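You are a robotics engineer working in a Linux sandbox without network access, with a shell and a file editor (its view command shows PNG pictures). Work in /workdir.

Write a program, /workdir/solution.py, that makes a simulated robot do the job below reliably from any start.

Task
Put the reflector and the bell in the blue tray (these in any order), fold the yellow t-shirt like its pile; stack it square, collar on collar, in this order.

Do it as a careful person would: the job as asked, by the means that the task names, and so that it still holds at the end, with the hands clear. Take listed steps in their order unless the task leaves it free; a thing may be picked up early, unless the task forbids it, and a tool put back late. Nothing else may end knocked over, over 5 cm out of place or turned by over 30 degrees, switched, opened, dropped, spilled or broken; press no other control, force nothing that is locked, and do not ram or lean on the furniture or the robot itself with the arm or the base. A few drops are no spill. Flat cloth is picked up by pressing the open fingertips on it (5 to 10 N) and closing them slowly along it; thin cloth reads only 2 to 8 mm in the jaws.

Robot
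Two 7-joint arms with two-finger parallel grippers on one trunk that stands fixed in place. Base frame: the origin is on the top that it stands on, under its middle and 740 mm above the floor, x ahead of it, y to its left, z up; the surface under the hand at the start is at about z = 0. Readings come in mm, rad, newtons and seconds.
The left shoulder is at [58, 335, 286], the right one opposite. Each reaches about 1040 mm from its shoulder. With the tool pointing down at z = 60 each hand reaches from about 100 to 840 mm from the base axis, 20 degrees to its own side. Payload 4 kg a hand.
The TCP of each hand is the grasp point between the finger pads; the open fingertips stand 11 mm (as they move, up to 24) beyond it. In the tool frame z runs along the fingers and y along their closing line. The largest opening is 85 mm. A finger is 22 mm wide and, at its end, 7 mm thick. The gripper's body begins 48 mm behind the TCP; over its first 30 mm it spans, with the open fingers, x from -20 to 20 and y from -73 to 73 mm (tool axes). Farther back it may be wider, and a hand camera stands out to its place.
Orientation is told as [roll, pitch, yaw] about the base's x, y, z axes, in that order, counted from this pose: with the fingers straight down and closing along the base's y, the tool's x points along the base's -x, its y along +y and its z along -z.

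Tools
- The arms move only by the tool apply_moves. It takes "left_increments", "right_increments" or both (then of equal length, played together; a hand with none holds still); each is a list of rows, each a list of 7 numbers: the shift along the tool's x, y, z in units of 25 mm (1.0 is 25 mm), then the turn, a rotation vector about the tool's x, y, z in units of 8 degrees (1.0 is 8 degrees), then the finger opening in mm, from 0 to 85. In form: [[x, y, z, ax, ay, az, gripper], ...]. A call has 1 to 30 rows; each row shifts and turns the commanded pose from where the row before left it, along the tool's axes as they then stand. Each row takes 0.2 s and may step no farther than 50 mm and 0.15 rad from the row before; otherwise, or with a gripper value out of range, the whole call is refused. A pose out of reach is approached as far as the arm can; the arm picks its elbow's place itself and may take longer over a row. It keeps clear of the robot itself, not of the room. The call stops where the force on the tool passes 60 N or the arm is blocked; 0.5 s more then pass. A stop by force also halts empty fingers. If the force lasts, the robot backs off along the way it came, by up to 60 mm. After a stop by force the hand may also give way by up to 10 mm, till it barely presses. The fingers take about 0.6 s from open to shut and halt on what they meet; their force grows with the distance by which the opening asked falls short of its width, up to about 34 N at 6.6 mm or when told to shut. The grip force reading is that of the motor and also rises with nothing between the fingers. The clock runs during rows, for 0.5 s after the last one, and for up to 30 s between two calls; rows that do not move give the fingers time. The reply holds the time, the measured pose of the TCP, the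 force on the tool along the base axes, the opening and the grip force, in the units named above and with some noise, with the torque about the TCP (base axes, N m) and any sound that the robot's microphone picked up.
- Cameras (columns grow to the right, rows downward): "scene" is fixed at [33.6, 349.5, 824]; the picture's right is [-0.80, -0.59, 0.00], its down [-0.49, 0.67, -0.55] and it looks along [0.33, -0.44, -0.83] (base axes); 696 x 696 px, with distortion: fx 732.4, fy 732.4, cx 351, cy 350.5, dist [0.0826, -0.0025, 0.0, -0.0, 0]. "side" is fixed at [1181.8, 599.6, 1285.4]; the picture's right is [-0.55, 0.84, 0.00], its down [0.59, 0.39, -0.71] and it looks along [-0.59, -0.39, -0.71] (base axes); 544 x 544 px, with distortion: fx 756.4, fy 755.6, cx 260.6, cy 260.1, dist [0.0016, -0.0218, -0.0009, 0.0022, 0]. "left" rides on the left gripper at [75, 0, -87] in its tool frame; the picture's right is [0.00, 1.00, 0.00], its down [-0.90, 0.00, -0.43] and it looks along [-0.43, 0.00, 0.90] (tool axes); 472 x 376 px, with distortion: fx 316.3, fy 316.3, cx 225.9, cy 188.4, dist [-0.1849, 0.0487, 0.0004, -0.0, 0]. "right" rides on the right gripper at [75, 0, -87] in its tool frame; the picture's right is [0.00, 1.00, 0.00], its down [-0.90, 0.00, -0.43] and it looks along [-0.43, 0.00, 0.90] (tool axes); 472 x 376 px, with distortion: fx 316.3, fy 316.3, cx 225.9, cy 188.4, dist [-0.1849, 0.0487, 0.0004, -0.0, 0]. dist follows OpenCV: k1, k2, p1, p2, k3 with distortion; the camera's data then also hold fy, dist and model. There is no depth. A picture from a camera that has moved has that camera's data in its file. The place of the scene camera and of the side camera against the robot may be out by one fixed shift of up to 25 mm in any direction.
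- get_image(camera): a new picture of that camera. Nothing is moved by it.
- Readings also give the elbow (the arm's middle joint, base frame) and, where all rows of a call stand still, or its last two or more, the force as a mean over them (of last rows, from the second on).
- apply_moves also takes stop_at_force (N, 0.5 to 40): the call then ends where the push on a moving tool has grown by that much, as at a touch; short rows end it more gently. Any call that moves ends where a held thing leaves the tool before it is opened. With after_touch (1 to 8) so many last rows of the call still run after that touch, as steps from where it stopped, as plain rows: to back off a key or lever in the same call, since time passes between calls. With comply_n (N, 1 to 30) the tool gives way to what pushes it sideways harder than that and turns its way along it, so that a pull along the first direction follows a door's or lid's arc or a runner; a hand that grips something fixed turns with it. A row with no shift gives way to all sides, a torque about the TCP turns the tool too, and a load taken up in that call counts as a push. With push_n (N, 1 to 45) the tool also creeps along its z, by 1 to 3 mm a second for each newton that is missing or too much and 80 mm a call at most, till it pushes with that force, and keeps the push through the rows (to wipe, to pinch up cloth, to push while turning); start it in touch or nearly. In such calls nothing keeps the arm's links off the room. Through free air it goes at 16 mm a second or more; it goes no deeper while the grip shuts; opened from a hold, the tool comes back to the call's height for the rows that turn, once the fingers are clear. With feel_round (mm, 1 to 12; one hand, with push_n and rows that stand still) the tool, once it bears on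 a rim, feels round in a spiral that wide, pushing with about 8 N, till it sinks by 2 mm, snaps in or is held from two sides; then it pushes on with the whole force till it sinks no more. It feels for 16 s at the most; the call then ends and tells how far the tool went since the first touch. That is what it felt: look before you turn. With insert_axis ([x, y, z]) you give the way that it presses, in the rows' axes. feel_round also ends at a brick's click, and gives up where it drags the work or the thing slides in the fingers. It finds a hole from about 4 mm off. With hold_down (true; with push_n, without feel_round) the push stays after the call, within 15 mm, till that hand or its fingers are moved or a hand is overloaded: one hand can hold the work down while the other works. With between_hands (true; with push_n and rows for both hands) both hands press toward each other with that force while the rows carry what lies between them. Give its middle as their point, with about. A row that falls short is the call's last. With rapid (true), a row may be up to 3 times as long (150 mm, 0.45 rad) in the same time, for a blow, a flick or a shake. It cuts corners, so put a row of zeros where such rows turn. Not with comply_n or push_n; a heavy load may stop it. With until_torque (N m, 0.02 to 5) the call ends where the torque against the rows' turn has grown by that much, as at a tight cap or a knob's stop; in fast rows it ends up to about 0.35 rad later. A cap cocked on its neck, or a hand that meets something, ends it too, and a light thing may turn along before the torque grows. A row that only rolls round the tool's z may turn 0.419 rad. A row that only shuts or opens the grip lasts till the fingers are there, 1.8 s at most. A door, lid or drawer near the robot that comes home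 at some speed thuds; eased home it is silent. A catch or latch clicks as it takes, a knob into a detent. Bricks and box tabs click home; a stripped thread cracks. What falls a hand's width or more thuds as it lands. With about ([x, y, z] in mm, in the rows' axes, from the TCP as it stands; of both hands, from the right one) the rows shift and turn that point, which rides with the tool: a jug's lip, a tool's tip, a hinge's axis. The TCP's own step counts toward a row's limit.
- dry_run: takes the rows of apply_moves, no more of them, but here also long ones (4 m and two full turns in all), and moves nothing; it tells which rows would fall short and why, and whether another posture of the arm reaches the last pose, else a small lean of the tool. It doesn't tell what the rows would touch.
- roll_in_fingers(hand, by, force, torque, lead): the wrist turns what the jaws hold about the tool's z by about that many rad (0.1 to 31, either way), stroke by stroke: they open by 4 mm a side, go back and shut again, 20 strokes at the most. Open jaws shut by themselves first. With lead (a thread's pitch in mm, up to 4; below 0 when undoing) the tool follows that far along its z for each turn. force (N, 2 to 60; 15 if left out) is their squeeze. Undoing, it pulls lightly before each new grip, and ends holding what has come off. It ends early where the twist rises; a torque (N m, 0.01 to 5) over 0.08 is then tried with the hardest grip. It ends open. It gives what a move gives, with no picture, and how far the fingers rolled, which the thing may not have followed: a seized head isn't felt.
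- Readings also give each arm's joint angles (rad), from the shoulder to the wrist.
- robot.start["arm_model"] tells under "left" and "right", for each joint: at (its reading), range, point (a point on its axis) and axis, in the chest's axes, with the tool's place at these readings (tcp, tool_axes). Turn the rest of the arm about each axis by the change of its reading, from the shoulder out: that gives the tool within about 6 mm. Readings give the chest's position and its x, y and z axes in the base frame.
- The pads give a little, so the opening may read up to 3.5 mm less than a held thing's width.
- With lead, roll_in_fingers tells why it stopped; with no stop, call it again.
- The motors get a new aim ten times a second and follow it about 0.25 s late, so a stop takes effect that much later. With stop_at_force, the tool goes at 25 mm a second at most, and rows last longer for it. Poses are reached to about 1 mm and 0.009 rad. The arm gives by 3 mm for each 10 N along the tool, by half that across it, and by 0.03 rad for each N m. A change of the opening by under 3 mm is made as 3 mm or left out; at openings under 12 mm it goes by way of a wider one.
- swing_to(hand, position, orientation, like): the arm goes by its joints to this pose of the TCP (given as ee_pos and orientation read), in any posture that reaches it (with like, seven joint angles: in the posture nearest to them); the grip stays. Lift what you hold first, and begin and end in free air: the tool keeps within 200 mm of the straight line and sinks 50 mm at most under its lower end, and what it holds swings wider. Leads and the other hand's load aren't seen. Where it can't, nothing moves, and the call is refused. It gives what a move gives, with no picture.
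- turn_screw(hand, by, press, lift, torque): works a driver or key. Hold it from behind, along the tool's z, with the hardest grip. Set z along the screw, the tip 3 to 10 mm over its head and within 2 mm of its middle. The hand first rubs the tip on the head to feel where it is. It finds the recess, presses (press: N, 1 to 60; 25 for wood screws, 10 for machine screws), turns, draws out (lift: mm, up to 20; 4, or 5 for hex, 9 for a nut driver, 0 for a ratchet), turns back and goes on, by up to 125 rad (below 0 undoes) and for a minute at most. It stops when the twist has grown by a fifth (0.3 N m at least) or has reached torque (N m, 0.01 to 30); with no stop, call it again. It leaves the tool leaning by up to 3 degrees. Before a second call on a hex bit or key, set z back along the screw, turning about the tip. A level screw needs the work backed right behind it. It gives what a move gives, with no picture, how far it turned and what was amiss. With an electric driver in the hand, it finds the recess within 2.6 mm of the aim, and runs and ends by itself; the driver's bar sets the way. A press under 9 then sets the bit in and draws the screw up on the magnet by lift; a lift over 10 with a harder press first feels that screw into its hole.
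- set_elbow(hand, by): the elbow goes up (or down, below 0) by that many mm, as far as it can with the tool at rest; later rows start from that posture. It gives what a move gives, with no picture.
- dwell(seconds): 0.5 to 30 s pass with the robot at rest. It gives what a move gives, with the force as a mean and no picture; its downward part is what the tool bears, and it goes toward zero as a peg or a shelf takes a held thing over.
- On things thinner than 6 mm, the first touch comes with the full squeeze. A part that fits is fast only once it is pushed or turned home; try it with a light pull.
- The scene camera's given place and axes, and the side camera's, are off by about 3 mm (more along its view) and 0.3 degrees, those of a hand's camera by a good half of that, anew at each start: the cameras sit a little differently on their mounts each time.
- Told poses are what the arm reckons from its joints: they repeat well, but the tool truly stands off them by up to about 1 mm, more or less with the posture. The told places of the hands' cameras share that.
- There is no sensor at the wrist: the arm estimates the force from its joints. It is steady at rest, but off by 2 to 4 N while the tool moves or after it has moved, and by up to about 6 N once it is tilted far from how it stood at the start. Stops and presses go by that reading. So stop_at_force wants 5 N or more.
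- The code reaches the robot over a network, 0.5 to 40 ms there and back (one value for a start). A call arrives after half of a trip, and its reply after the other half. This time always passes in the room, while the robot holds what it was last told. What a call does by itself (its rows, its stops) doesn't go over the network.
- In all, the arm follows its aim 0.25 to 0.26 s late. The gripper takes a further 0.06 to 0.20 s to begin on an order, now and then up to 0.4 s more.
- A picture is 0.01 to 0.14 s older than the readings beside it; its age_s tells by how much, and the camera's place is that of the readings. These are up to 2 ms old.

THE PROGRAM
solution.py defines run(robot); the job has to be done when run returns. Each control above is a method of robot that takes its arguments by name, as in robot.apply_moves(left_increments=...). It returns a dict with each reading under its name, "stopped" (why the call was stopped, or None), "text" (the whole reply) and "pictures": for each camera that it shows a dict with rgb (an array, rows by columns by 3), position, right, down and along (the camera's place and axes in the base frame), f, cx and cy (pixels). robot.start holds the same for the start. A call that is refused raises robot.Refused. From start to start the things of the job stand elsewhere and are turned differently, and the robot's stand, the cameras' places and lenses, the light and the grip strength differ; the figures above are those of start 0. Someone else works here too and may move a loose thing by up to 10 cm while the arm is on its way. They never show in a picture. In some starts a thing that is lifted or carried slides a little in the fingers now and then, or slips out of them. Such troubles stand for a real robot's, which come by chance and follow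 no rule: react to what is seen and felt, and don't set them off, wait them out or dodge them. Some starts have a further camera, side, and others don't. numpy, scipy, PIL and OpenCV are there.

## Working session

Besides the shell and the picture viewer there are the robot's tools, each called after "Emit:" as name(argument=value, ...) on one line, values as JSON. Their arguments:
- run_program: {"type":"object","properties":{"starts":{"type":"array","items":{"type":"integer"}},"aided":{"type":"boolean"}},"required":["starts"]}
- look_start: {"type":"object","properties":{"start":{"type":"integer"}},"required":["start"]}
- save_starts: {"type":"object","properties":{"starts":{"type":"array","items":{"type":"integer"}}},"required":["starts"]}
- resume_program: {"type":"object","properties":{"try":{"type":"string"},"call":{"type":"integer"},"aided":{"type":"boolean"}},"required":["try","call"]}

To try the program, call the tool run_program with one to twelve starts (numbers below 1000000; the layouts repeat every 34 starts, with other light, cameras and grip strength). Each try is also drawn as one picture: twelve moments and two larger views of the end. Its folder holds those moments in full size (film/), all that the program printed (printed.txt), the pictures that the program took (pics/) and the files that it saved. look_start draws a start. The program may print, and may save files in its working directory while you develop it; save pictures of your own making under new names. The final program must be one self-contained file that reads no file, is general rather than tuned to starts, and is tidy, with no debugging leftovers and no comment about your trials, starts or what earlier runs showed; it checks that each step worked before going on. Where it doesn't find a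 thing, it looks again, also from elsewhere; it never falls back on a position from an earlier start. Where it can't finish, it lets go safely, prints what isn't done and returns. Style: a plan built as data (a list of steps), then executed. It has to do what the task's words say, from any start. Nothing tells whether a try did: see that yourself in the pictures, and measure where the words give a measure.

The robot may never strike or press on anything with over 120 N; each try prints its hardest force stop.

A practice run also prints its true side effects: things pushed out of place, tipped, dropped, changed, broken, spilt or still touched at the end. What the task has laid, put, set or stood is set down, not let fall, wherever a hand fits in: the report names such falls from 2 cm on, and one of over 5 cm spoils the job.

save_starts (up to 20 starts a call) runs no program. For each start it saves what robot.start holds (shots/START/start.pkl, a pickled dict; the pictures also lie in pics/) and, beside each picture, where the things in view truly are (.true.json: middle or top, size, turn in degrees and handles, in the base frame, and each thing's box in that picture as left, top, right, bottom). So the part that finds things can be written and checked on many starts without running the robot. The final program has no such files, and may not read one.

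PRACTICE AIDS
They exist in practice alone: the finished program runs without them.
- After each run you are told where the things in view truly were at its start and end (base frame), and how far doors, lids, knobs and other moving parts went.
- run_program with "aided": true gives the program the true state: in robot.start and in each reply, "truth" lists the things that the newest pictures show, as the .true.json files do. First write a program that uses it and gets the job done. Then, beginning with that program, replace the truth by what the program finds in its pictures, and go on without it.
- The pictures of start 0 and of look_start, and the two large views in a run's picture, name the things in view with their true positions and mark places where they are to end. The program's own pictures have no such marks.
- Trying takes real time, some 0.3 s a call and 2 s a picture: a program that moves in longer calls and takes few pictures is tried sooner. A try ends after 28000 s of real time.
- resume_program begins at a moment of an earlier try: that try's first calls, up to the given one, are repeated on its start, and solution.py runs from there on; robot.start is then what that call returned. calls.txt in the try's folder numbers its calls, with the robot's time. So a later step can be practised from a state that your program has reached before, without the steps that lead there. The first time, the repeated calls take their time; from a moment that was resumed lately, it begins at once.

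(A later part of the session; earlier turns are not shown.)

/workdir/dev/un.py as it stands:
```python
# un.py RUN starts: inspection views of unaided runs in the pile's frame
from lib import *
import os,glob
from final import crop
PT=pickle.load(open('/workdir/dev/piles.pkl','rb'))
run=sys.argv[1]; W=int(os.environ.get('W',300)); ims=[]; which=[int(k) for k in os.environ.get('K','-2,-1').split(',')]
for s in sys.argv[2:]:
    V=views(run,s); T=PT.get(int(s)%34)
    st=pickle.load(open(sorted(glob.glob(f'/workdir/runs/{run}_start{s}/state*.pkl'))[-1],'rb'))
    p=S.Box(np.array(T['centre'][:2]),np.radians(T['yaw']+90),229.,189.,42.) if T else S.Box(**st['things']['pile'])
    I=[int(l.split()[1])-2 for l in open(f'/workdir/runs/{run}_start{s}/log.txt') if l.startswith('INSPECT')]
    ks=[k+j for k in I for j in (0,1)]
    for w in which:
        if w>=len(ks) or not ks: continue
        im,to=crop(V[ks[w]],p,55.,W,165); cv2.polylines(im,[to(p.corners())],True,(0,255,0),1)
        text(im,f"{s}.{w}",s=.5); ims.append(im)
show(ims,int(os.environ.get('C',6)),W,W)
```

```bash
cd /workdir/dev; OMP_NUM_THREADS=1 python3 un.py 028 704 705 706 707 708 709 710 711 712 713 720 734; grep -n "SETBACK\|TEXT\|^CARRY\|^SEE\|STEP" ../runs/028_start706/log.txt | cut -c1-260 | tail -40
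```

```text
91:CARRY 74 1.0 {'left': [395.0, 286.0, 1.0, 91.0, -0.0, 22.0, 117.0, 264.0, 10.0, 84.0, -28.0, 24.0], 'right': [399.0, -8.0, 1.0, -74.0, 0.0, 0.0, 117.0, -40.0, 10.0, -75.0, -14.0, -4.0]}
102:SEE 21 83 134308 0.0 Box(middle=array([102., 112.]), angle=np.float64(0.0), length=432.0, width=0, height=0.0) {}
103:SEE 21 83 134308 0.0 Box(middle=array([102., 112.]), angle=np.float64(0.0), length=432.0, width=0, height=0.0) {}
104:STEP fold the shirt's left side in
105:SEE 21 83 134308 0.0 Box(middle=array([ 75.74737254, 116.90063664]), angle=np.float64(0.00595903399528873), length=432.0, width=0, height=0.0) {}
106:CARRY 83 2.2 {'left': [410.0, 342.0, 1.0, 180.0, -7.0, -0.0, 411.0, 101.0, 12.0, 179.0, -7.0, -15.0], 'right': [115.0, 275.0, 1.0, -195.0, -36.0, 9.0, 116.0, 133.0, 12.0, -195.0, -36.0, 9.0]}
115:SEE 22 90 100748 0.0 Box(middle=array([ 75.74737254, 116.90063664]), angle=np.float64(0.00595903399528873), length=432.0, width=0, height=0.0) {}
116:STEP fold the shirt's right side in
117:SEE 22 90 100748 0.0 Box(middle=array([ 75.74737254, 116.90063664]), angle=np.float64(0.00595903399528873), length=432.0, width=0, height=0.0) {}
118:CARRY 90 2.0 {'left': [439.0, -59.0, 1.0, 180.0, 0.0, -0.0, 438.0, 128.0, 12.0, 180.0, 0.0, -0.0], 'right': [91.0, -28.0, 1.0, -150.0, -26.0, -15.0, 90.0, 104.0, 12.0, -150.0, -26.0, -15.0]}
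129:SEE 24 99 65592 0.0 Box(middle=array([ 75.74737254, 116.90063664]), angle=np.float64(0.00595903399528873), length=432.0, width=0, height=0.0) {}
130:STEP fold the shirt in half
131:SEE 24 99 65592 0.0 Box(middle=array([ 75.74737254, 116.90063664]), angle=np.float64(0.00595903399528873), length=432.0, width=0, height=0.0) {}
132:CARRY 99 4.3 {'left': [109.0, 178.0, 1.0, 178.0, -38.0, -8.0, 391.0, 181.0, 28.0, 173.0, -38.0, -12.0], 'right': [110.0, 64.0, 1.0, -177.0, -23.0, 8.0, 392.0, 67.0, 28.0, -171.0, -25.0, 27.0]}
139:STEP stack the shirt on its pile
142:SEE 25 106 32768 0.0 Box(middle=array([ 83.79532311, 121.16641908]), angle=np.float64(0.010246507892934527), length=433.0, width=0, height=0.0) {}
145:CARRY 108 38.0 {'left': [319.0, 200.0, 1.0, 241.0, -7.0, -31.0, 189.0, 637.0, 58.0, 265.0, -31.0, -4.0], 'right': [321.0, 76.0, 1.0, -89.0, 9.0, 0.0, 238.0, 523.0, 58.0, -67.0, -18.0, 41.0]}
153:STEP smooth the shirt
166:STEP have the shirt lie square on its pile
183:SETBACK Rumpled the shirt does not lie square on the pile
185:STEP spread the shirt out, front down
186:CARRY 138 10.4 {'left': [189.0, 637.0, 43.0, 293.0, -2.0, -17.0, 416.0, 174.0, 16.0, 274.0, -29.0, -16.0], 'right': [238.0, 523.0, 43.0, -82.0, -16.0, 43.0, 416.0, 50.0, 16.0, -108.0, -41.0, 20.0]}
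196:SEE 31 146 51812 0.0 Box(middle=array([ 83.79532311, 121.16641908]), angle=np.float64(0.010246507892934527), length=433.0, width=0, height=0.0) {}
197:CARRY 146 3.8 {'left': [212.0, 180.0, 1.0, 225.0, -27.0, -27.0, 152.0, 183.0, 10.0, 230.0, -36.0, -18.0], 'right': [212.0, 46.0, 1.0, -75.0, 2.0, -7.0, 152.0, 41.0, 10.0, -75.0, 2.0, -7.0]}
206:SEE 32 153 74348 0.0 Box(middle=array([ 83.79532311, 121.16641908]), angle=np.float64(0.010246507892934527), length=433.0, width=0, height=0.0) {}
207:CARRY 153 1.2 {'left': [432.0, 250.0, 1.0, 281.0, -1.0, 7.0, 117.0, 264.0, 10.0, 279.0, -34.0, 15.0], 'right': [416.0, 23.0, 1.0, -79.0, 0.0, 0.0, 117.0, -40.0, 10.0, -75.0, -14.0, -4.0]}
218:SEE 33 162 102728 0.0 Box(middle=array([ 83.79532311, 121.16641908]), angle=np.float64(0.010246507892934527), length=433.0, width=0, height=0.0) {}
219:CARRY 162 1.2 {'left': [386.0, 262.0, 1.0, 100.0, -3.0, 15.0, 152.0, 300.0, 10.0, 99.0, -34.0, 15.0], 'right': [358.0, -66.0, 1.0, -95.0, -1.0, -7.0, 152.0, -36.0, 10.0, -89.0, -15.0, -8.0]}
230:SEE 34 171 79764 0.0 Box(middle=array([ 83.79532311, 121.16641908]), angle=np.float64(0.010246507892934527), length=433.0, width=0, height=0.0) {}
231:CARRY 171 1.0 {'left': [375.0, 270.0, 1.0, 91.0, -0.0, 22.0, 117.0, 264.0, 10.0, 84.0, -28.0, 24.0], 'right': [378.0, -17.0, 1.0, -74.0, 0.0, 0.0, 117.0, -40.0, 10.0, -75.0, -14.0, -4.0]}
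242:SEE 35 180 131360 0.0 Box(middle=array([ 83.79532311, 121.16641908]), angle=np.float64(0.010246507892934527), length=433.0, width=0, height=0.0) {}
243:SEE 35 180 131360 0.0 Box(middle=array([ 83.79532311, 121.16641908]), angle=np.float64(0.010246507892934527), length=433.0, width=0, height=0.0) {}
244:CARRY 180 9.6 {'left': [90.0, 250.0, 1.0, 91.0, -1.0, 30.0, 117.0, 264.0, 10.0, 86.0, -29.0, 16.0], 'right': [95.0, -36.0, 1.0, -134.0, -26.0, -27.0, 117.0, -40.0, 10.0, -135.0, -16.0, -16.0]}
248:SETBACK Setback there is no free way for the arms
250:SEE 35 184 131360 0.0 Box(middle=array([102., 112.]), angle=np.float64(0.0), length=432.0, width=0, height=0.0) {}
251:CARRY 184 11.3 {'left': [90.0, 250.0, 1.0, 166.0, -44.0, 11.0, 117.0, 264.0, 10.0, 165.0, -36.0, 10.0], 'right': [95.0, -36.0, 1.0, -134.0, -26.0, -27.0, 117.0, -40.0, 10.0, -135.0, -11.0, -11.0]}
255:SETBACK Setback there is no free way for the arms
257:SEE 35 188 131360 0.0 Box(middle=array([102., 112.]), angle=np.float64(0.0), length=432.0, width=0, height=0.0) {}
258:CARRY 188 12.3 {'left': [90.0, 250.0, 1.0, 91.0, -1.0, 30.0, 117.0, 264.0, 10.0, 84.0, -28.0, 24.0], 'right': [95.0, -36.0, 1.0, -134.0, -26.0, -27.0, 117.0, -40.0, 10.0, -135.0, -11.0, -11.0]}
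262:SETBACK Setback there is no free way for the arms
```

View /workdir/view/m.jpg

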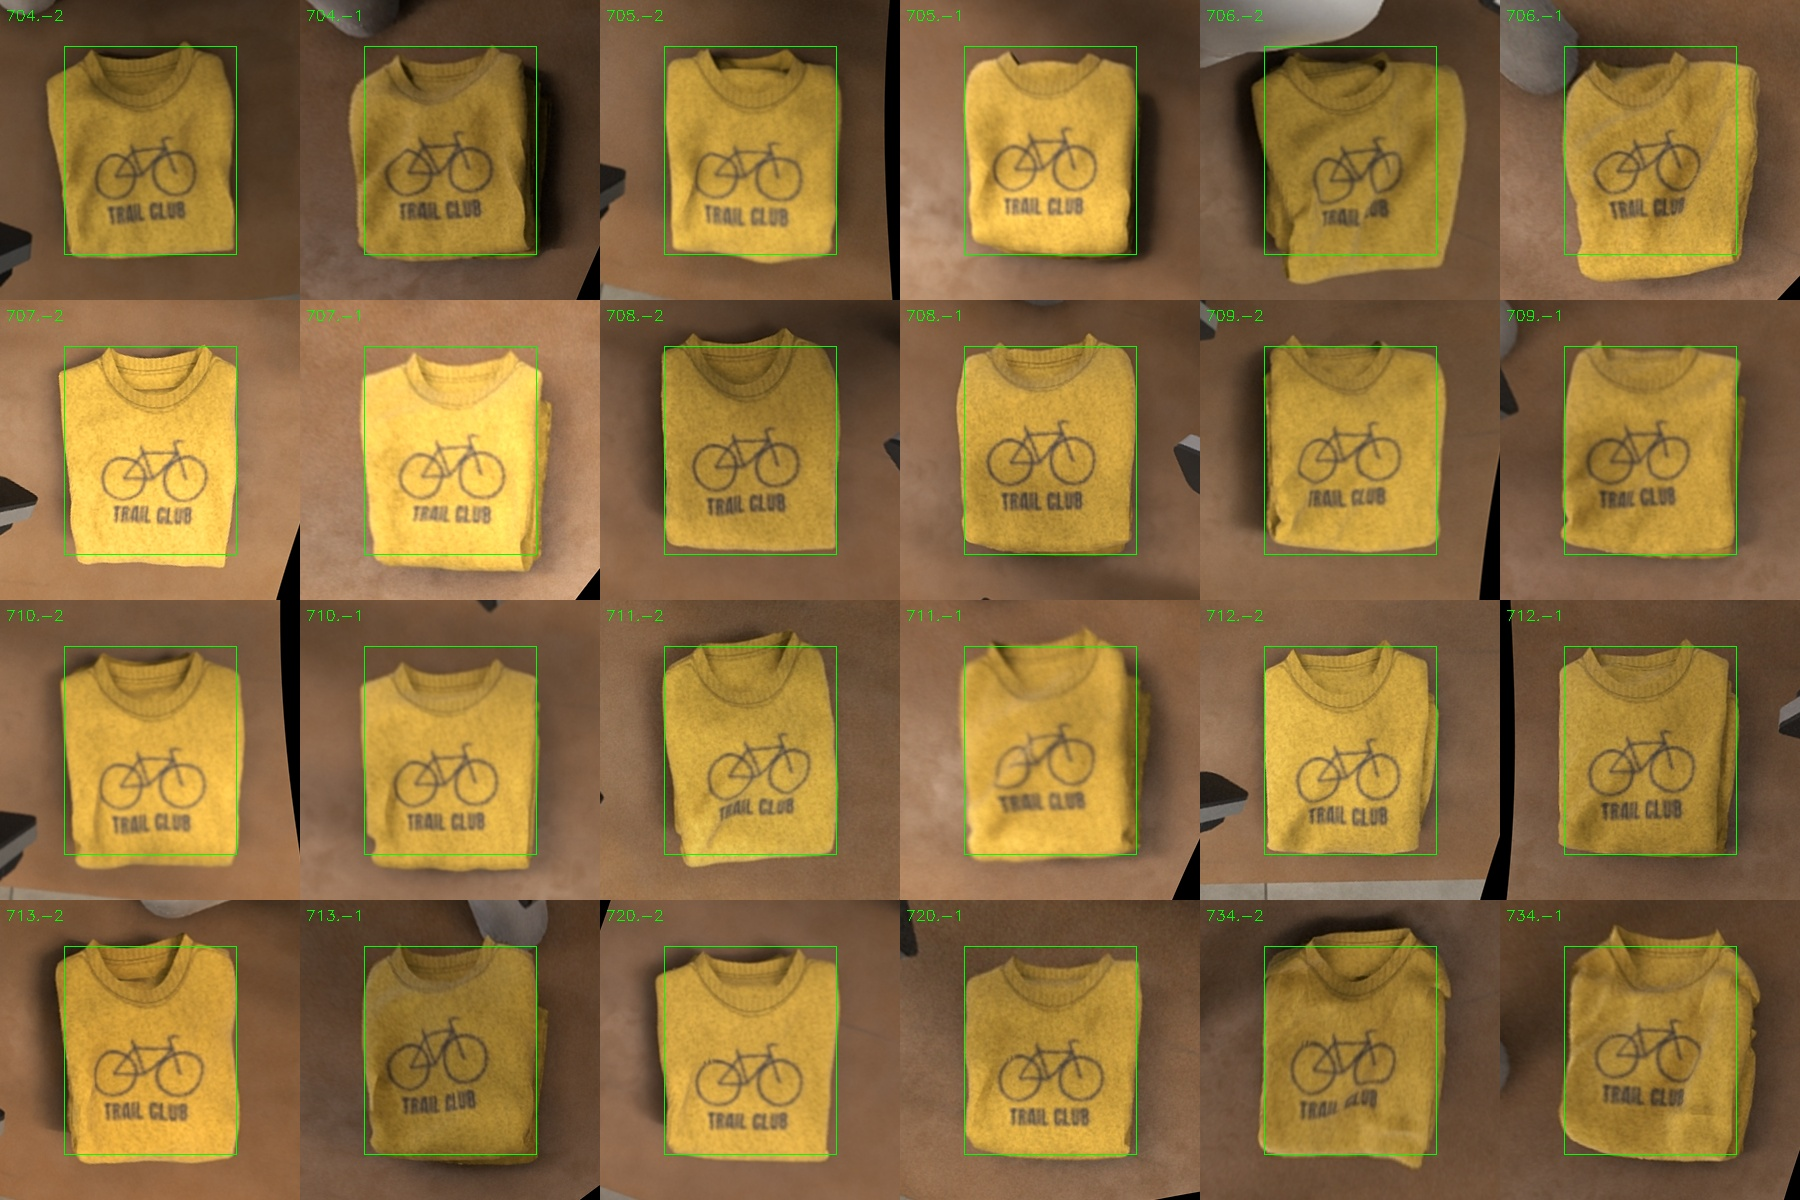

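```bash
cd /workdir/dev; sed -n 240,270p ../runs/028_start706/log.txt | cut -c1-250; OMP_NUM_THREADS=1 W=300 C=6 python3 seq.py 028 706
```

```text
179 apply_moves t 506.3 real 2 None [('l', [538.8, 288.0, 264.0], [2.1, -1.6, 0.1], 34.4), ('r', [377.4, -5.4, 511.1], [0.0, -1.1, 0.6], 85.2)] elb 101.0 158.0
VIEW 35 right
SEE 35 180 131360 0.0 Box(middle=array([ 83.79532311, 121.16641908]), angle=np.float64(0.010246507892934527), length=433.0, width=0, height=0.0) {}
SEE 35 180 131360 0.0 Box(middle=array([ 83.79532311, 121.16641908]), angle=np.float64(0.010246507892934527), length=433.0, width=0, height=0.0) {}
CARRY 180 9.6 {'left': [90.0, 250.0, 1.0, 91.0, -1.0, 30.0, 117.0, 264.0, 10.0, 86.0, -29.0, 16.0], 'right': [95.0, -36.0, 1.0, -134.0, -26.0, -27.0, 117.0, -40.0, 10.0, -135.0, -16.0, -16.0]}
181 apply_moves t 508.3 real 2 None [('l', [538.8, 288.0, 264.0], [2.1, -1.6, 0.2], 34.4), ('r', [377.0, -5.3, 511.1], [-0.1, -1.2, 0.6], 85.2)] elb 101.0 158.0
182 swing_to t 510.9 real 3 None [('l', [459.7, 329.9, 353.9], [1.4, 0.0, -0.5], 34.4), ('r', [376.9, -5.3, 511.1], [-0.1, -1.2, 0.7], 85.2)] elb 5.0 158.0
183 swing_to t 515.4 real 4 None [('l', [460.0, 329.9, 354.5], [1.3, -1.3, -1.9], 34.4), ('r', [460.2, -330.3, 353.7], [0.1, -1.6, 0.8], 85.2)] elb 5.0 8.0
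SETBACK Setback there is no free way for the arms
184 apply_moves t 516.5 real 1 None [('l', [460.0, 330.0, 354.5], [1.3, -1.1, -2.0], 34.4), ('r', [460.4, -330.1, 353.5], [0.0, -1.6, 0.8], 85.2)] elb 5.0 7.0
SEE 35 184 131360 0.0 Box(middle=array([102., 112.]), angle=np.float64(0.0), length=432.0, width=0, height=0.0) {}
CARRY 184 11.3 {'left': [90.0, 250.0, 1.0, 166.0, -44.0, 11.0, 117.0, 264.0, 10.0, 165.0, -36.0, 10.0], 'right': [95.0, -36.0, 1.0, -134.0, -26.0, -27.0, 117.0, -40.0, 10.0, -135.0, -11.0, -11.0]}
185 apply_moves t 518.6 real 2 None [('l', [460.0, 330.0, 354.5], [1.3, -1.2, -1.9], 34.4), ('r', [460.4, -330.1, 353.6], [0.0, -1.6, 0.8], 85.2)] elb 5.0 7.0
186 swing_to t 519.3 real 1 None [('l', [460.0, 330.0, 354.5], [1.3, -1.2, -1.9], 34.4), ('r', [460.4, -330.1, 353.6], [0.0, -1.5, 0.7], 85.2)] elb 5.0 7.0
187 swing_to t 520.0 real 1 None [('l', [460.0, 330.0, 354.5], [1.4, -1.2, -1.9], 34.4), ('r', [460.4, -330.1, 353.6], [0.1, -1.5, 0.8], 85.2)] elb 5.0 7.0
SETBACK Setback there is no free way for the arms
188 apply_moves t 521.2 real 1 None [('l', [460.0, 330.0, 354.5], [1.3, -1.2, -1.9], 34.4), ('r', [460.4, -330.1, 353.6], [0.1, -1.5, 0.9], 85.2)] elb 5.0 7.0
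SEE 35 188 131360 0.0 Box(middle=array([102., 112.]), angle=np.float64(0.0), length=432.0, width=0, height=0.0) {}
CARRY 188 12.3 {'left': [90.0, 250.0, 1.0, 91.0, -1.0, 30.0, 117.0, 264.0, 10.0, 84.0, -28.0, 24.0], 'right': [95.0, -36.0, 1.0, -134.0, -26.0, -27.0, 117.0, -40.0, 10.0, -135.0, -11.0, -11.0]}
189 apply_moves t 523.3 real 2 None [('l', [460.0, 330.0, 354.5], [1.3, -1.2, -2.0], 34.4), ('r', [460.4, -330.1, 353.6], [0.0, -1.6, 0.7], 85.2)] elb 5.0 7.0
190 swing_to t 524.0 real 1 None [('l', [460.0, 330.0, 354.5], [1.3, -1.3, -1.9], 34.4), ('r', [460.4, -330.1, 353.6], [0.0, -1.6, 0.8], 85.2)] elb 5.0 7.0
191 swing_to t 524.7 real 1 None [('l', [460.0, 330.0, 354.5], [1.3, -1.2, -1.8], 34.4), ('r', [460.4, -330.1, 353.6], [0.0, -1.6, 0.8], 85.2)] elb 5.0 7.0
SETBACK Setback there is no free way for the arms
192 apply_moves t 525.8 real 1 None [('l', [460.0, 330.0, 354.5], [1.3, -1.2, -1.9], 34.4), ('r', [460.4, -330.1, 353.6], [0.0, -1.6, 0.8], 85.2)] elb 5.0 7.0
193 apply_moves t 526.5 real 1 None [('l', [460.0, 330.0, 354.5], [1.3, -1.2, -1.9], 34.4), ('r', [460.4, -330.1, 353.6], [0.0, -1.6, 0.8], 85.2)] elb 5.0 7.0
194 swing_to t 527.3 real 1 None [('l', [460.0, 330.0, 354.5], [1.3, -1.2, -1.9], 34.4), ('r', [460.4, -330.1, 353.6], [0.0, -1.6, 0.7], 85.2)] elb 5.0 7.0
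195 swing_to t 528.0 real 1 None [('l', [460.0, 330.0, 354.5], [1.4, -1.2, -1.9], 34.4), ('r', [460.4, -330.1, 353.6], [0.0, -1.6, 0.8], 85.2)] elb 5.0 7.0
END 35 {}
```

View /workdir/view/m.jpg

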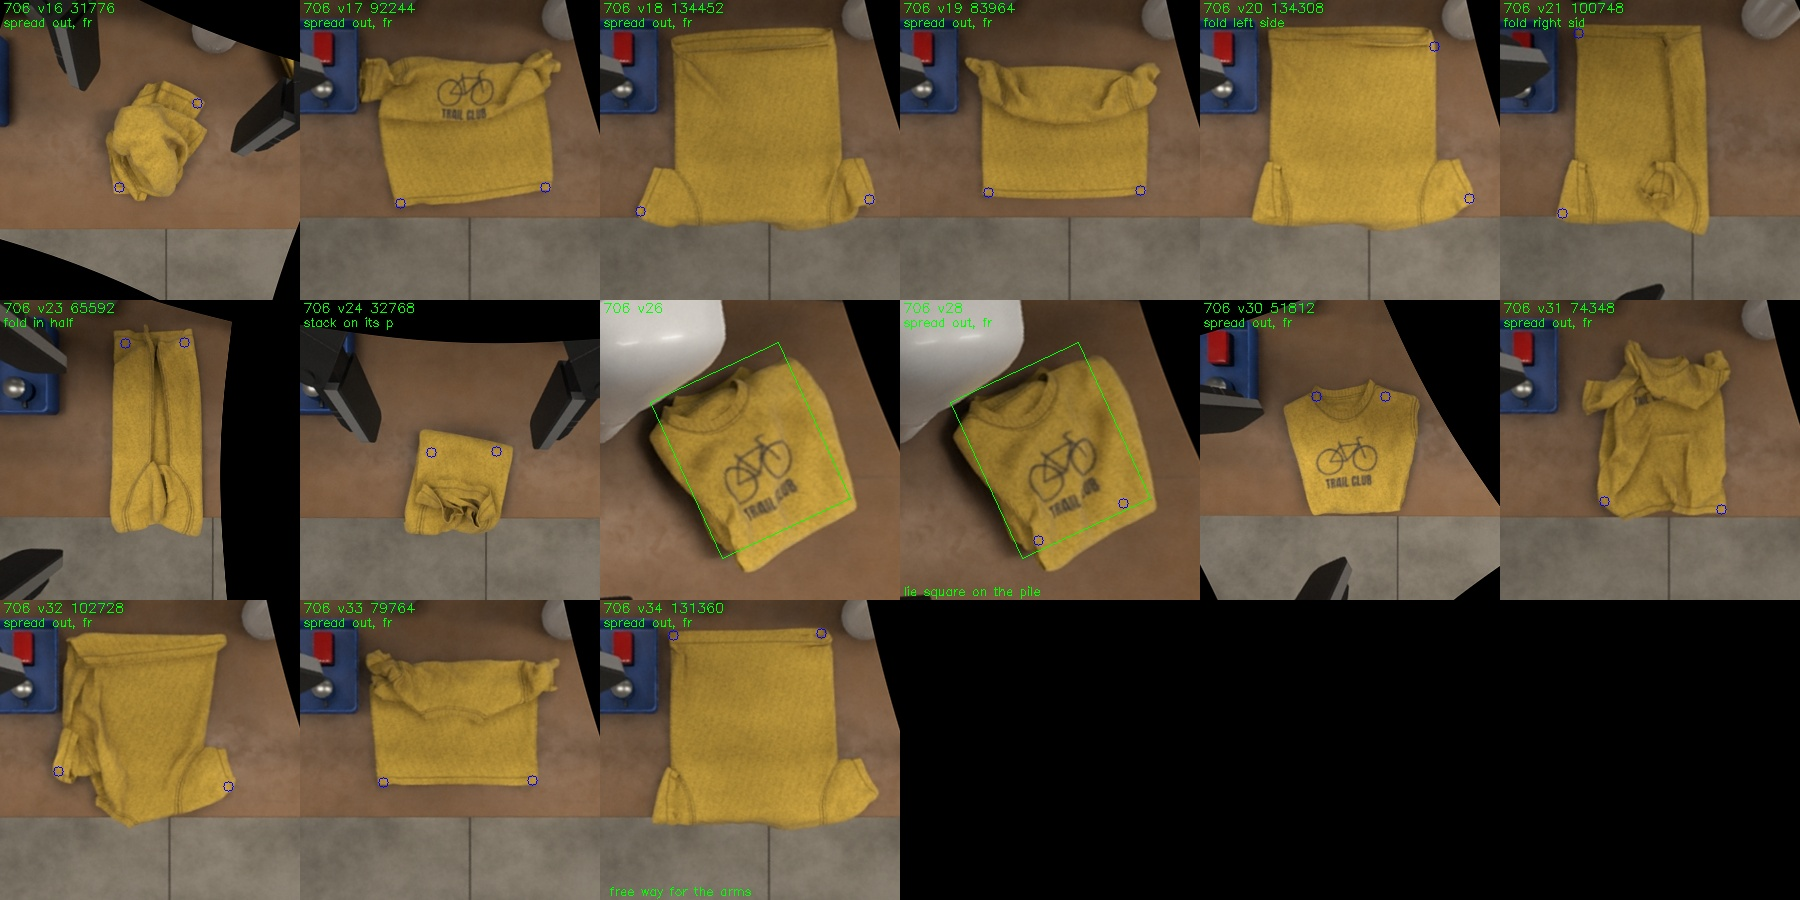

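```bash
cd /workdir/dev; cat lib.py; cat ../src/d_look.py | sed -n 1,152p
```

```text
import sys, glob, pickle, types, numpy as np, cv2
sys.path.insert(0,'/workdir/dev')
from mont import mont
S=types.ModuleType('sol'); sys.modules['sol']=S
for f in sorted(glob.glob('/workdir/src/*.py')): exec(compile(open(f).read(),f,'exec'),S.__dict__)
def views(run,s):
    out=[]
    for f in sorted(glob.glob(f'/workdir/runs/{run}_start{s}/v*.pkl')):
        v=S.View.__new__(S.View); v.__dict__.update(pickle.load(open(f,'rb'))); out.append(v)
    return out
def show(ims,cols,w,h=None): mont([np.ascontiguousarray(i[...,::-1]) for i in ims],'/workdir/view/m.jpg',cols,w,h)
def px(sheet,xy): 
    c=(np.asarray(xy)[...,:2]-sheet.low)/sheet.cell; return np.round(c[...,::-1]).astype(np.int32)
def poly(im,sheet,xy,col=(0,255,0),closed=True,th=1): cv2.polylines(im,[px(sheet,xy)],closed,col,th)
def dot(im,sheet,xy,col=(255,0,0),r=3): cv2.circle(im,tuple(map(int,px(sheet,xy))),r,col,-1)
def text(im,t,at=(5,20),s=.6): cv2.putText(im,str(t),at,0,s,(0,255,0),2 if s>.5 else 1)
def geo(L):
    g=pickle.load(open('/workdir/dev/geo.pkl','rb'))[L]
    sc=types.SimpleNamespace(table=S.Box(**g['table']),fixed=[S.Box(**b) for b in g['fixed']],things={k:S.Box(**g[k]) for k in ('tray','pile')},cuffs=g['cuffs'],heap=g['heap'])
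    sc.arms=types.SimpleNamespace(limits=S.Limits(sc.fixed+list(sc.things.values()))); return sc
def draw(sc,L=''):
    sh=S.Sheet((-200,-900),(1000,900),5.); im=np.zeros(sh.shape+(3,),np.uint8)
    cv2.fillPoly(im,[px(sh,sc.table.corners())],(110,75,50))
    for b in sc.fixed: poly(im,sh,b.corners(),(255,255,255))
    cv2.fillPoly(im,[px(sh,sc.things['tray'].corners())],(0,60,200)); cv2.fillPoly(im,[px(sh,sc.things['pile'].corners())],(200,170,0))
    dot(im,sh,sc.things['pile'].point(100),(0,0,0))
    for c in ((0,0),(60,330),(60,-330)): dot(im,sh,c,(200,200,200),10)
    poly(im,sh,sc.cuffs,(255,0,255),False); text(im,L); return im,sh
def gains_of(v): return S.colour_gains(dict(rgb=v.rgb,cx=v.middle[0],cy=v.middle[1],f=v.focal[0]))
def balanced(v,g):
    import copy
    u=copy.copy(v); u.rgb=np.clip(np.rint(v.rgb*g),0,255).astype(np.uint8); return u
# ---------------------------------------------------------------- looking

CAMERA_PLACE = np.array([75.0, 0.0, -87.0])
CAMERA_AXES = np.array([[0.0, 1.0, 0.0], [-0.90, 0.0, -0.43], [-0.43, 0.0, 0.90]]).T
FINGER_TINT = np.array([1.065, 1.0, 0.945])     # the fingers' grey in ordinary light


class Sheet:
    """A map of square cells on the table; rows grow with x and columns with y."""

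    def __init__(self, low, high, cell):
        self.low, self.cell = np.asarray(low, float), cell
        self.shape = tuple(np.ceil((np.asarray(high) - self.low) / cell).astype(int))
        self.xy = self.place(np.stack(np.indices(self.shape), -1))

    @classmethod
    def around(cls, middle, reach, cell):
        return cls(np.asarray(middle) - reach, np.asarray(middle) + reach, cell)

    def place(self, cells):
        return self.low + self.cell * np.asarray(cells)

    def read(self, image, xy, outside=0.0):
        cells = np.moveaxis((np.asarray(xy)[..., :2] - self.low) / self.cell, -1, 0)
        flat = ndimage.map_coordinates(image, cells.reshape(2, -1), output=np.float32, order=1, cval=outside)
        return flat.reshape(cells.shape[1:])


def behind_fingers(x, y):
    """Which places of a hand camera's picture (in focal lengths from its middle) the open fingers hide."""
    return (y > 0.115) & (np.abs(x) > 0.305 + 0.35 * over(y - 0.27))


def picture_plane(picture):
    """Where each pixel lies, in focal lengths from the picture's middle."""
    rows, columns = np.indices(np.shape(picture["rgb"])[:2])
    return (columns - picture["cx"]) / picture["f"], (rows - picture["cy"]) / picture["f"]


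def colour_gains(picture):
    """The gains that take most of a hand camera's colour cast out, told from the grey bases of the open fingers."""
    x, y = picture_plane(picture)
    grey = np.asarray(picture["rgb"])[(y > 0.42) & (np.abs(x) > 0.5) & (np.abs(x) < 0.62)].mean(0) + 1
    return (FINGER_TINT * grey[1] / grey) ** 0.8


class View:
    """One picture of a hand's camera, with the parts that show the robot itself masked."""

    def __init__(self, hand, picture, gains, balls):
        self.hand = hand
        self.rgb = np.clip(np.rint(picture["rgb"] * gains), 0, 255).astype(np.uint8)
        self.position = np.asarray(picture["position"], float)
        self.axes = np.array([picture[key] for key in ("right", "down", "along")], float).T
        self.focal = np.array([picture["f"], picture.get("fy", picture["f"])])
        self.middle = np.array([picture["cx"], picture["cy"]])
        self.dist = picture.get("dist", [0.0] * 5)
        hidden = behind_fingers(*picture_plane(picture)).astype(np.uint8)
        for *centre, radius in balls:
            sight = centre - self.position
            first = unit(np.cross(sight, self.axes[:, 0]))
            ring = heading(np.linspace(0, 2 * np.pi, 16)) @ np.array([first, unit(np.cross(sight, first))])
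            outline = self.pixels(centre + 1.1 * radius * ring)
            outline = outline[outline[:, 0] > -999]
            if len(outline) > 2:
                cv2.fillConvexPoly(hidden, cv2.convexHull(outline.astype(np.int32)), 1)
        self.free = 1 - hidden
        self.free[[0, -1]] = self.free[:, [0, -1]] = 0

    def pixels(self, points):
        local = (points - self.position) @ self.axes
        x, y = (local[..., k] / np.maximum(local[..., 2], 1.0) for k in (0, 1))
        k1, k2, p1, p2, k3 = self.dist
        r = np.minimum(x * x + y * y, 3.0)
        gain = 1 + r * (k1 + r * (k2 + r * k3))
        bent = np.stack([x * gain + 2 * p1 * x * y + p2 * (r + 2 * x * x),
                         y * gain + 2 * p2 * x * y + p1 * (r + 2 * y * y)], -1)
        return np.where((r < 3.0)[..., None], bent * self.focal + self.middle, -1000.0)

    def top(self, sheet, z):
        """The picture laid onto the level plane at height z, and where it shows that plane."""
        where = self.pixels(np.dstack([sheet.xy, np.full(sheet.shape, z)])).astype(np.float32)
        return (cv2.remap(self.rgb, where, None, cv2.INTER_CUBIC),
                cv2.remap(self.free, where, None, cv2.INTER_NEAREST) > 0)


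class Mosaic:
    """Several pictures as one: each place is taken from the one that sees it most steeply."""

    def __init__(self, views):
        self.views = views

    def top(self, sheet, z):
        image, best = np.zeros(sheet.shape + (3,), np.uint8), np.zeros(sheet.shape)
        for view in self.views:
            rgb, seen = view.top(sheet, z)
            steepness = seen / (1 + np.linalg.norm(sheet.xy - view.position[:2], axis=-1))
            image[steepness > best] = rgb[steepness > best]
            best = np.maximum(best, steepness)
        return image, best > 0


def viewpoint(arms, points, hands=HANDS, nearest=230.0, avoid=(), aim=None):
    """The hand and the pose from which the points are all seen, as near and as steeply above the aim as may be."""
    aim = points.mean(0) if aim is None else aim
    offsets = np.arange(-270, 271, 54)
    grid = np.array(list(itertools.product(offsets, offsets, (150, 210, 280, 350, 420, 490),
                                           np.radians(np.arange(-90, 91, 30)), np.radians([-12, 0, 12, 25, 38]))))
    best = []
    for hand in hands:
        tips = np.column_stack([aim[:2] + grid[:, :2], grid[:, 2]])
        yaws = easy_yaw(hand, tips) + grid[:, 3]
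        poses = np.column_stack([tips, yaws, -grid[:, 4:] * heading(yaws)])
        axes = tool_axes(poses)
        cameras = tips + axes @ (CAMERA_PLACE - [0, 0, TCP_TO_TIP])
        local = (points[None] - cameras[:, None]) @ axes @ CAMERA_AXES
        x, y = (local[..., k] / np.maximum(local[..., 2], 1.0) for k in (0, 1))
        hidden = (np.abs(x) > 0.72) | (np.abs(y) > 0.58) | behind_fingers(x, y)
        sight = aim - cameras
        distance = np.linalg.norm(sight, axis=1)
        cost = (40 * hidden.mean(1) + np.abs(distance - nearest) / 80 + 10 * (1 - (sight[:, 2] / distance) ** 2)
                + np.abs(poses[:, 3] - arms.pose[hand][3]) * 0.25
                + np.linalg.norm(tips - arms.pose[hand][:3], axis=1) / 700)
        for view in avoid:
            cost += over(120 - np.linalg.norm(cameras - view.position, axis=1)) / 20
        reachable = np.linalg.norm(tips - (WRIST_TO_TCP + TCP_TO_TIP) * axes[..., 2] - SHOULDER[hand], axis=1) < 700
        few = np.argsort(cost + 100 * ~reachable)[:600]
        cost = cost[few] + strain(hand, poses[few], arms.limits)[0]
        best.append((cost.min(), hand, poses[few[cost.argmin()]], cameras[few[cost.argmin()]]))
    return min(best, key=lambda choice: choice[0])[1:]


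def snap(arms, hand):
    fixed = np.concatenate([MAST_BALLS, *COLUMN_BALLS.values()])
    other = np.column_stack([posture(OTHER[hand], arms.pose[OTHER[hand]])[2], ARM_RADII])
    picture = arms.robot.get_image(camera=hand)["pictures"][hand]
    gains = arms.camera_gains.setdefault(hand, colour_gains(picture))
    return View(hand, picture, gains, np.concatenate([fixed, other]))


def look_at(arms, points, **wishes):
    """Take a picture that shows the points, with the other arm out of the way."""
    hand, pose, camera = viewpoint(arms, points, **wishes)
    sight = np.linspace(points, np.tile(camera, (len(points), 1)), 8).reshape(-1, 3)
    arms.travel({hand: pose, OTHER[hand]: arms.aside(OTHER[hand], pose, sight)}, {hand: OPEN})
    return snap(arms, hand)


def disc(middle, radius, z=0.0):
    """Points that stand for a round patch."""
    ring = np.asarray(middle)[:2] + radius * heading(np.arange(12) * np.pi / 6)
    return np.column_stack([ring, np.full(12, z)])
```

```bash
cd /workdir/dev; cat ../src/e_find.py; ls ../runs/028_start706/state*; cat seq.py
```

```text
# ---------------------------------------------------------------- finding things

TRAY_SIZE, PILE_SIZE = (170.0, 130.0, 35.0), (229.0, 189.0, 42.0)
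REFLECTOR_SIZE, BELL_SIZE = (60.0, 36.0, 24.0), (56.0, 43.0, 35.0)
# Half the outline of a folded shirt, as (toward the collar, aside) from its middle.
FOLDED_HALF = [(-112, 0), (-112, 76), (-103, 84), (0, 88), (83, 90), (96, 64), (108, 50), (100, 25), (98, 0)]


class Colours:
    """Which cells of a picture have which colour, told by ratios so that the brightness does not matter."""

    def __init__(self, rgb, seen):
        red, green, blue = np.moveaxis(np.log(cv2.GaussianBlur(rgb.astype(np.float32), (0, 0), 0.8) + 6), -1, 0)
        self.seen, self.light, self.warmth = seen, (red + green) / 2, red - blue
        yellowness = 2 * green - red - blue
        self.brown = seen & (self.warmth > 0.25) & (self.warmth < 1.1) & (np.abs(yellowness) < 0.25)
        plain = np.median(yellowness[self.brown]) if self.brown.any() else 0.0
        self.yellow = seen & (yellowness > plain + 0.27) & (self.warmth > 0.6)
        self.blue = seen & (green - blue < -0.14) & (self.warmth < -0.2)
        self.red = seen & (red - green > 0.9)


def smoothed(mask, cells):
    return cv2.GaussianBlur(mask.astype(np.float32), (0, 0), cells) > 0.5


def blobs(mask, sheet, least):
    """The connected parts of a mask with at least that area, holes filled, the largest first."""
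    labels, count = ndimage.label(mask)
    areas = np.bincount(labels.ravel(), minlength=count + 1)[1:] * sheet.cell ** 2
    return [ndimage.binary_fill_holes(labels == k + 1) for k in np.argsort(-areas) if areas[k] >= least]


def enclosing_box(xy, height=0.0):
    middle, size, degrees = cv2.minAreaRect(np.asarray(xy, np.float32))
    angle = np.radians(degrees + (90 if size[1] > size[0] else 0))
    return Box(np.array(middle), angle, max(size), min(size), height)


def signed_distance(mask, sheet):
    """For each cell the distance from the mask's edge; negative inside."""
    inside, outside = (cv2.distanceTransform(m.astype(np.uint8), cv2.DIST_L2, 5) for m in (mask, ~mask))
    return (outside - inside + mask - 0.5) * sheet.cell


def mirrored(half):
    half = np.array(half, float)
    return np.concatenate([half, half[::-1] * [1, -1]])


def evenly(line, spacing):
    """Points at even distances along a line."""
    way = np.concatenate([[0], np.cumsum(np.linalg.norm(np.diff(line, axis=0), axis=1))])
    steps = np.linspace(0, way[-1], max(int(way[-1] / spacing), 2), endpoint=False)
    return np.stack([np.interp(steps, way, line[:, k]) for k in (0, 1)], -1)


def fit_outline(sheet, mask, outline, guess):
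    """The place and angle (x, y, angle) at which an outline lies best on a mask's edge, and its misfits."""
    distance = signed_distance(mask, sheet)

    def misfit(place):
        return sheet.read(distance, place[:2] + turned(outline, place[2] / 100), 50.0)

    start = np.array([guess[0], guess[1], guess[2] * 100])
    best = least_squares(lambda step: misfit(start + step - 1), np.ones(3), loss="cauchy", f_scale=5.0, diff_step=0.2)
    place = start + best.x - 1
    return place * [1, 1, 0.01], misfit(place)


def print_mask(colours, cloth, sheet):
    """The cells of a cloth that bear the print: they are both darker and greyer than the cloth round them."""
    inner = (signed_distance(cloth, sheet) < -12) & colours.seen
    weight = inner.astype(np.float32)
    near = np.maximum(cv2.GaussianBlur(weight, (0, 0), 16 / sheet.cell), 1e-6)
    dark, grey = (cv2.GaussianBlur(layer * weight, (0, 0), 16 / sheet.cell) / near - layer > 0.08
                  for layer in (colours.light, colours.warmth))
    return inner & dark & grey


def find_tray(view, sheet, allowed=True):
    colours = Colours(*view.top(sheet, TRAY_SIZE[2]))
    for blob in blobs(colours.blue & allowed, sheet, 6000):
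        box = enclosing_box(sheet.xy[blob], TRAY_SIZE[2])
        if abs(box.length - TRAY_SIZE[0]) < 22 and abs(box.width - TRAY_SIZE[1]) < 22:
            return Box(box.middle, box.angle, *TRAY_SIZE)


def find_reflector(view, sheet, allowed=True):
    colours = Colours(*view.top(sheet, 20.0))
    for blob in blobs(colours.red & allowed, sheet, 450):
        box = enclosing_box(sheet.xy[blob], REFLECTOR_SIZE[2])
        if 45 < box.length < 80 and 14 < box.width < 55 and colours.seen[box.distance(sheet.xy) < 4].all():
            return box


def find_bell(view, sheet, allowed=True):
    """The bell is a grey disc with a sharp edge all round; its angle is that of its dark lever."""
    colours = Colours(*view.top(sheet, 16.0))
    radius = BELL_SIZE[1] / 2
    steps = np.arange(-int(36 / sheet.cell), int(36 / sheet.cell) + 1) * sheet.cell
    inner = np.hypot(*np.meshgrid(steps, steps)) < radius - 2
    grey = cv2.filter2D(over(1 - np.abs(colours.warmth - 0.1) / 0.6), -1, inner / inner.sum())
    whole = cv2.blur(colours.seen.astype(np.float32), inner.shape, borderType=cv2.BORDER_CONSTANT) > 0.9
    places = sheet.xy[(grey > 0.5) & whole & allowed]
    if not len(places):
        return None
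    angles = np.radians(np.arange(0, 360, 5))
    inside, outside = (places[:, None] + (radius + step) * heading(angles[::3]) for step in (-4, 4))
    edge = sum(np.abs(sheet.read(layer, inside) - sheet.read(layer, outside)) * weight
               for layer, weight in ((colours.warmth, 1.0), (colours.light, 0.4)))
    score = np.sort(edge, axis=1)[:, :16].mean(1)
    if score.max() < 0.2:
        return None
    middle = places[score > 0.95 * score.max()]
    middle = middle[np.linalg.norm(middle - places[score.argmax()], axis=1) < 10].mean(0)
    spokes = middle + np.multiply.outer([radius + 4, radius + 7], heading(angles))
    shade = sheet.read(colours.light + over(colours.warmth) + colours.blue, spokes).mean(0)
    shade = ndimage.gaussian_filter1d(shade, 1.2, mode="wrap") - ndimage.median_filter(shade, 15, mode="wrap")
    return Box(middle, angles[shade.argmin()], *BELL_SIZE)


def find_pile(view, sheet, allowed=True):
    """The pile has the outline of a folded shirt and a print; its angle points to the collar."""
    colours = Colours(*view.top(sheet, PILE_SIZE[2] - 8))
    parts = blobs(colours.yellow & allowed, sheet, 20000)
    if not parts:
        return None
    cloth = np.any(parts, axis=0)
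    printed, depth = print_mask(colours, cloth, sheet), -signed_distance(cloth, sheet)
    peaks, count = ndimage.label((depth > 60) & (depth > ndimage.maximum_filter(depth, int(90 / sheet.cell)) - 6))
    outline, fits = evenly(mirrored(FOLDED_HALF), 8), []
    for peak, angle in itertools.product(range(1, count + 1), np.radians(np.arange(0, 360, 45))):
        place, misfit = fit_outline(sheet, cloth, outline, [*sheet.xy[peaks == peak].mean(0), angle])
        box = Box(place[:2], place[2], *PILE_SIZE)
        along = box.local(sheet.xy[printed & (box.distance(sheet.xy) < -15)])[:, 0]
        chest_print = ((along < 0).sum() - (along > 15).sum()) * sheet.cell ** 2
        fits.append((np.minimum(np.abs(misfit), 15).mean() - np.clip(chest_print / 400, -3, 3), box))
    misfit, box = min(fits, key=lambda fit: fit[0], default=(np.inf, None))
    return box if misfit < 4.5 else None


def table_map(views, sheet):
    """The table as a box, boxes for the foreign things on it, and the cells that have been seen.

    Each camera has its own colour cast, so the table's colour is taken from how it shows round the robot's feet.
    """
    table, foreign, seen = (np.zeros(sheet.shape) for _ in range(3))
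    underfoot = (np.abs(sheet.xy - [160, 0]) < [260, 420]).all(-1)
    for hand in HANDS:
        pictures = [Colours(*view.top(sheet, 0.0)) for view in views if view.hand == hand]
        usual = np.median(np.concatenate([colours.warmth[colours.brown & underfoot] for colours in pictures]))
        for colours in pictures:
            bare = colours.brown & (colours.warmth > usual - 0.23)
            known = (colours.yellow | colours.blue | colours.red).astype(np.uint8)
            table += bare
            foreign += colours.seen & ~bare & ~cv2.dilate(known, np.ones((21, 21))).astype(bool)
            seen += colours.seen
    parts = blobs(smoothed(table > seen / 2, 2.0), sheet, 50000)
    if not parts:
        raise Setback("the table is not in sight")
    box = enclosing_box(sheet.xy[parts[0]])
    things = blobs(smoothed((foreign == seen) & (seen > 0), 2.0) & (box.distance(sheet.xy) < -15), sheet, 4000)
    return box, [enclosing_box(sheet.xy[thing], 110.0) for thing in things], seen > 0
../runs/028_start706/state049.pkl
../runs/028_start706/state058.pkl
../runs/028_start706/state067.pkl
../runs/028_start706/state074.pkl
../runs/028_start706/state083.pkl
../runs/028_start706/state090.pkl
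../runs/028_start706/state099.pkl
../runs/028_start706/state108.pkl
../runs/028_start706/state138.pkl
../runs/028_start706/state146.pkl
../runs/028_start706/state153.pkl
../runs/028_start706/state162.pkl
../runs/028_start706/state171.pkl
../runs/028_start706/state180.pkl
../runs/028_start706/state184.pkl
../runs/028_start706/state188.pkl
# seq.py RUN starts: all shirt views of unaided runs, with pinches
from lib import *
import os,glob,re,ast
run=sys.argv[1]; W=int(os.environ.get('W',225)); C=int(os.environ.get('C',8)); ims=[]
for s in sys.argv[2:]:
    V=views(run,s); last=None; cur=None; tag=''
    st=pickle.load(open(sorted(glob.glob(f'/workdir/runs/{run}_start{s}/state*.pkl'))[-1],'rb')); pl=S.Box(**st['place']); p=S.Box(**st['things']['pile'])
    for l in open(f'/workdir/runs/{run}_start{s}/log.txt'):
        if l.startswith('STEP'): tag=l[5:].strip().replace("the shirt's ","").replace('the shirt ','')[:14]
        if l.startswith('SEE') or l.startswith('INSPECT'):
            k=int(l.split()[1])-1-(l[0]=='I')
            if k!=last:
                v=V[k]; R=290
                if l[0]=='I': mid=p.middle; z=55.; R=200
                else:
                    z=8.; mid=pl.point(215)
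                    if last is None: 
                        d=v.axes[:,2]; mid=(v.position-d*v.position[2]/d[2])[:2]
                sh=S.Sheet.around(mid,R,2*R/W); cur=np.ascontiguousarray(v.top(sh,z)[0]); ims.append(cur); text(cur,f"{s} v{k} "+(l.split()[3] if l[0]=='S' else ''),s=.45,at=(3,12))
                if l[0]=='I': poly(cur,sh,p.corners())
            last=k
        if cur is not None and l.startswith('CARRY '):
            text(cur,tag,s=.4,at=(3,26))
            for q in ast.literal_eval(l.split(None,3)[3]).values(): cv2.circle(cur,tuple(map(int,px(sh,q[:2]))),5,(0,0,255),1)
        if cur is not None and (l.startswith('CARRIED False') or l.startswith('SETBACK')): text(cur,'X' if l[0]=='C' else l.strip()[-22:],s=.4,at=(3,W-5-14*(l[0]=='C')))
show(ims,C,W,W)
```

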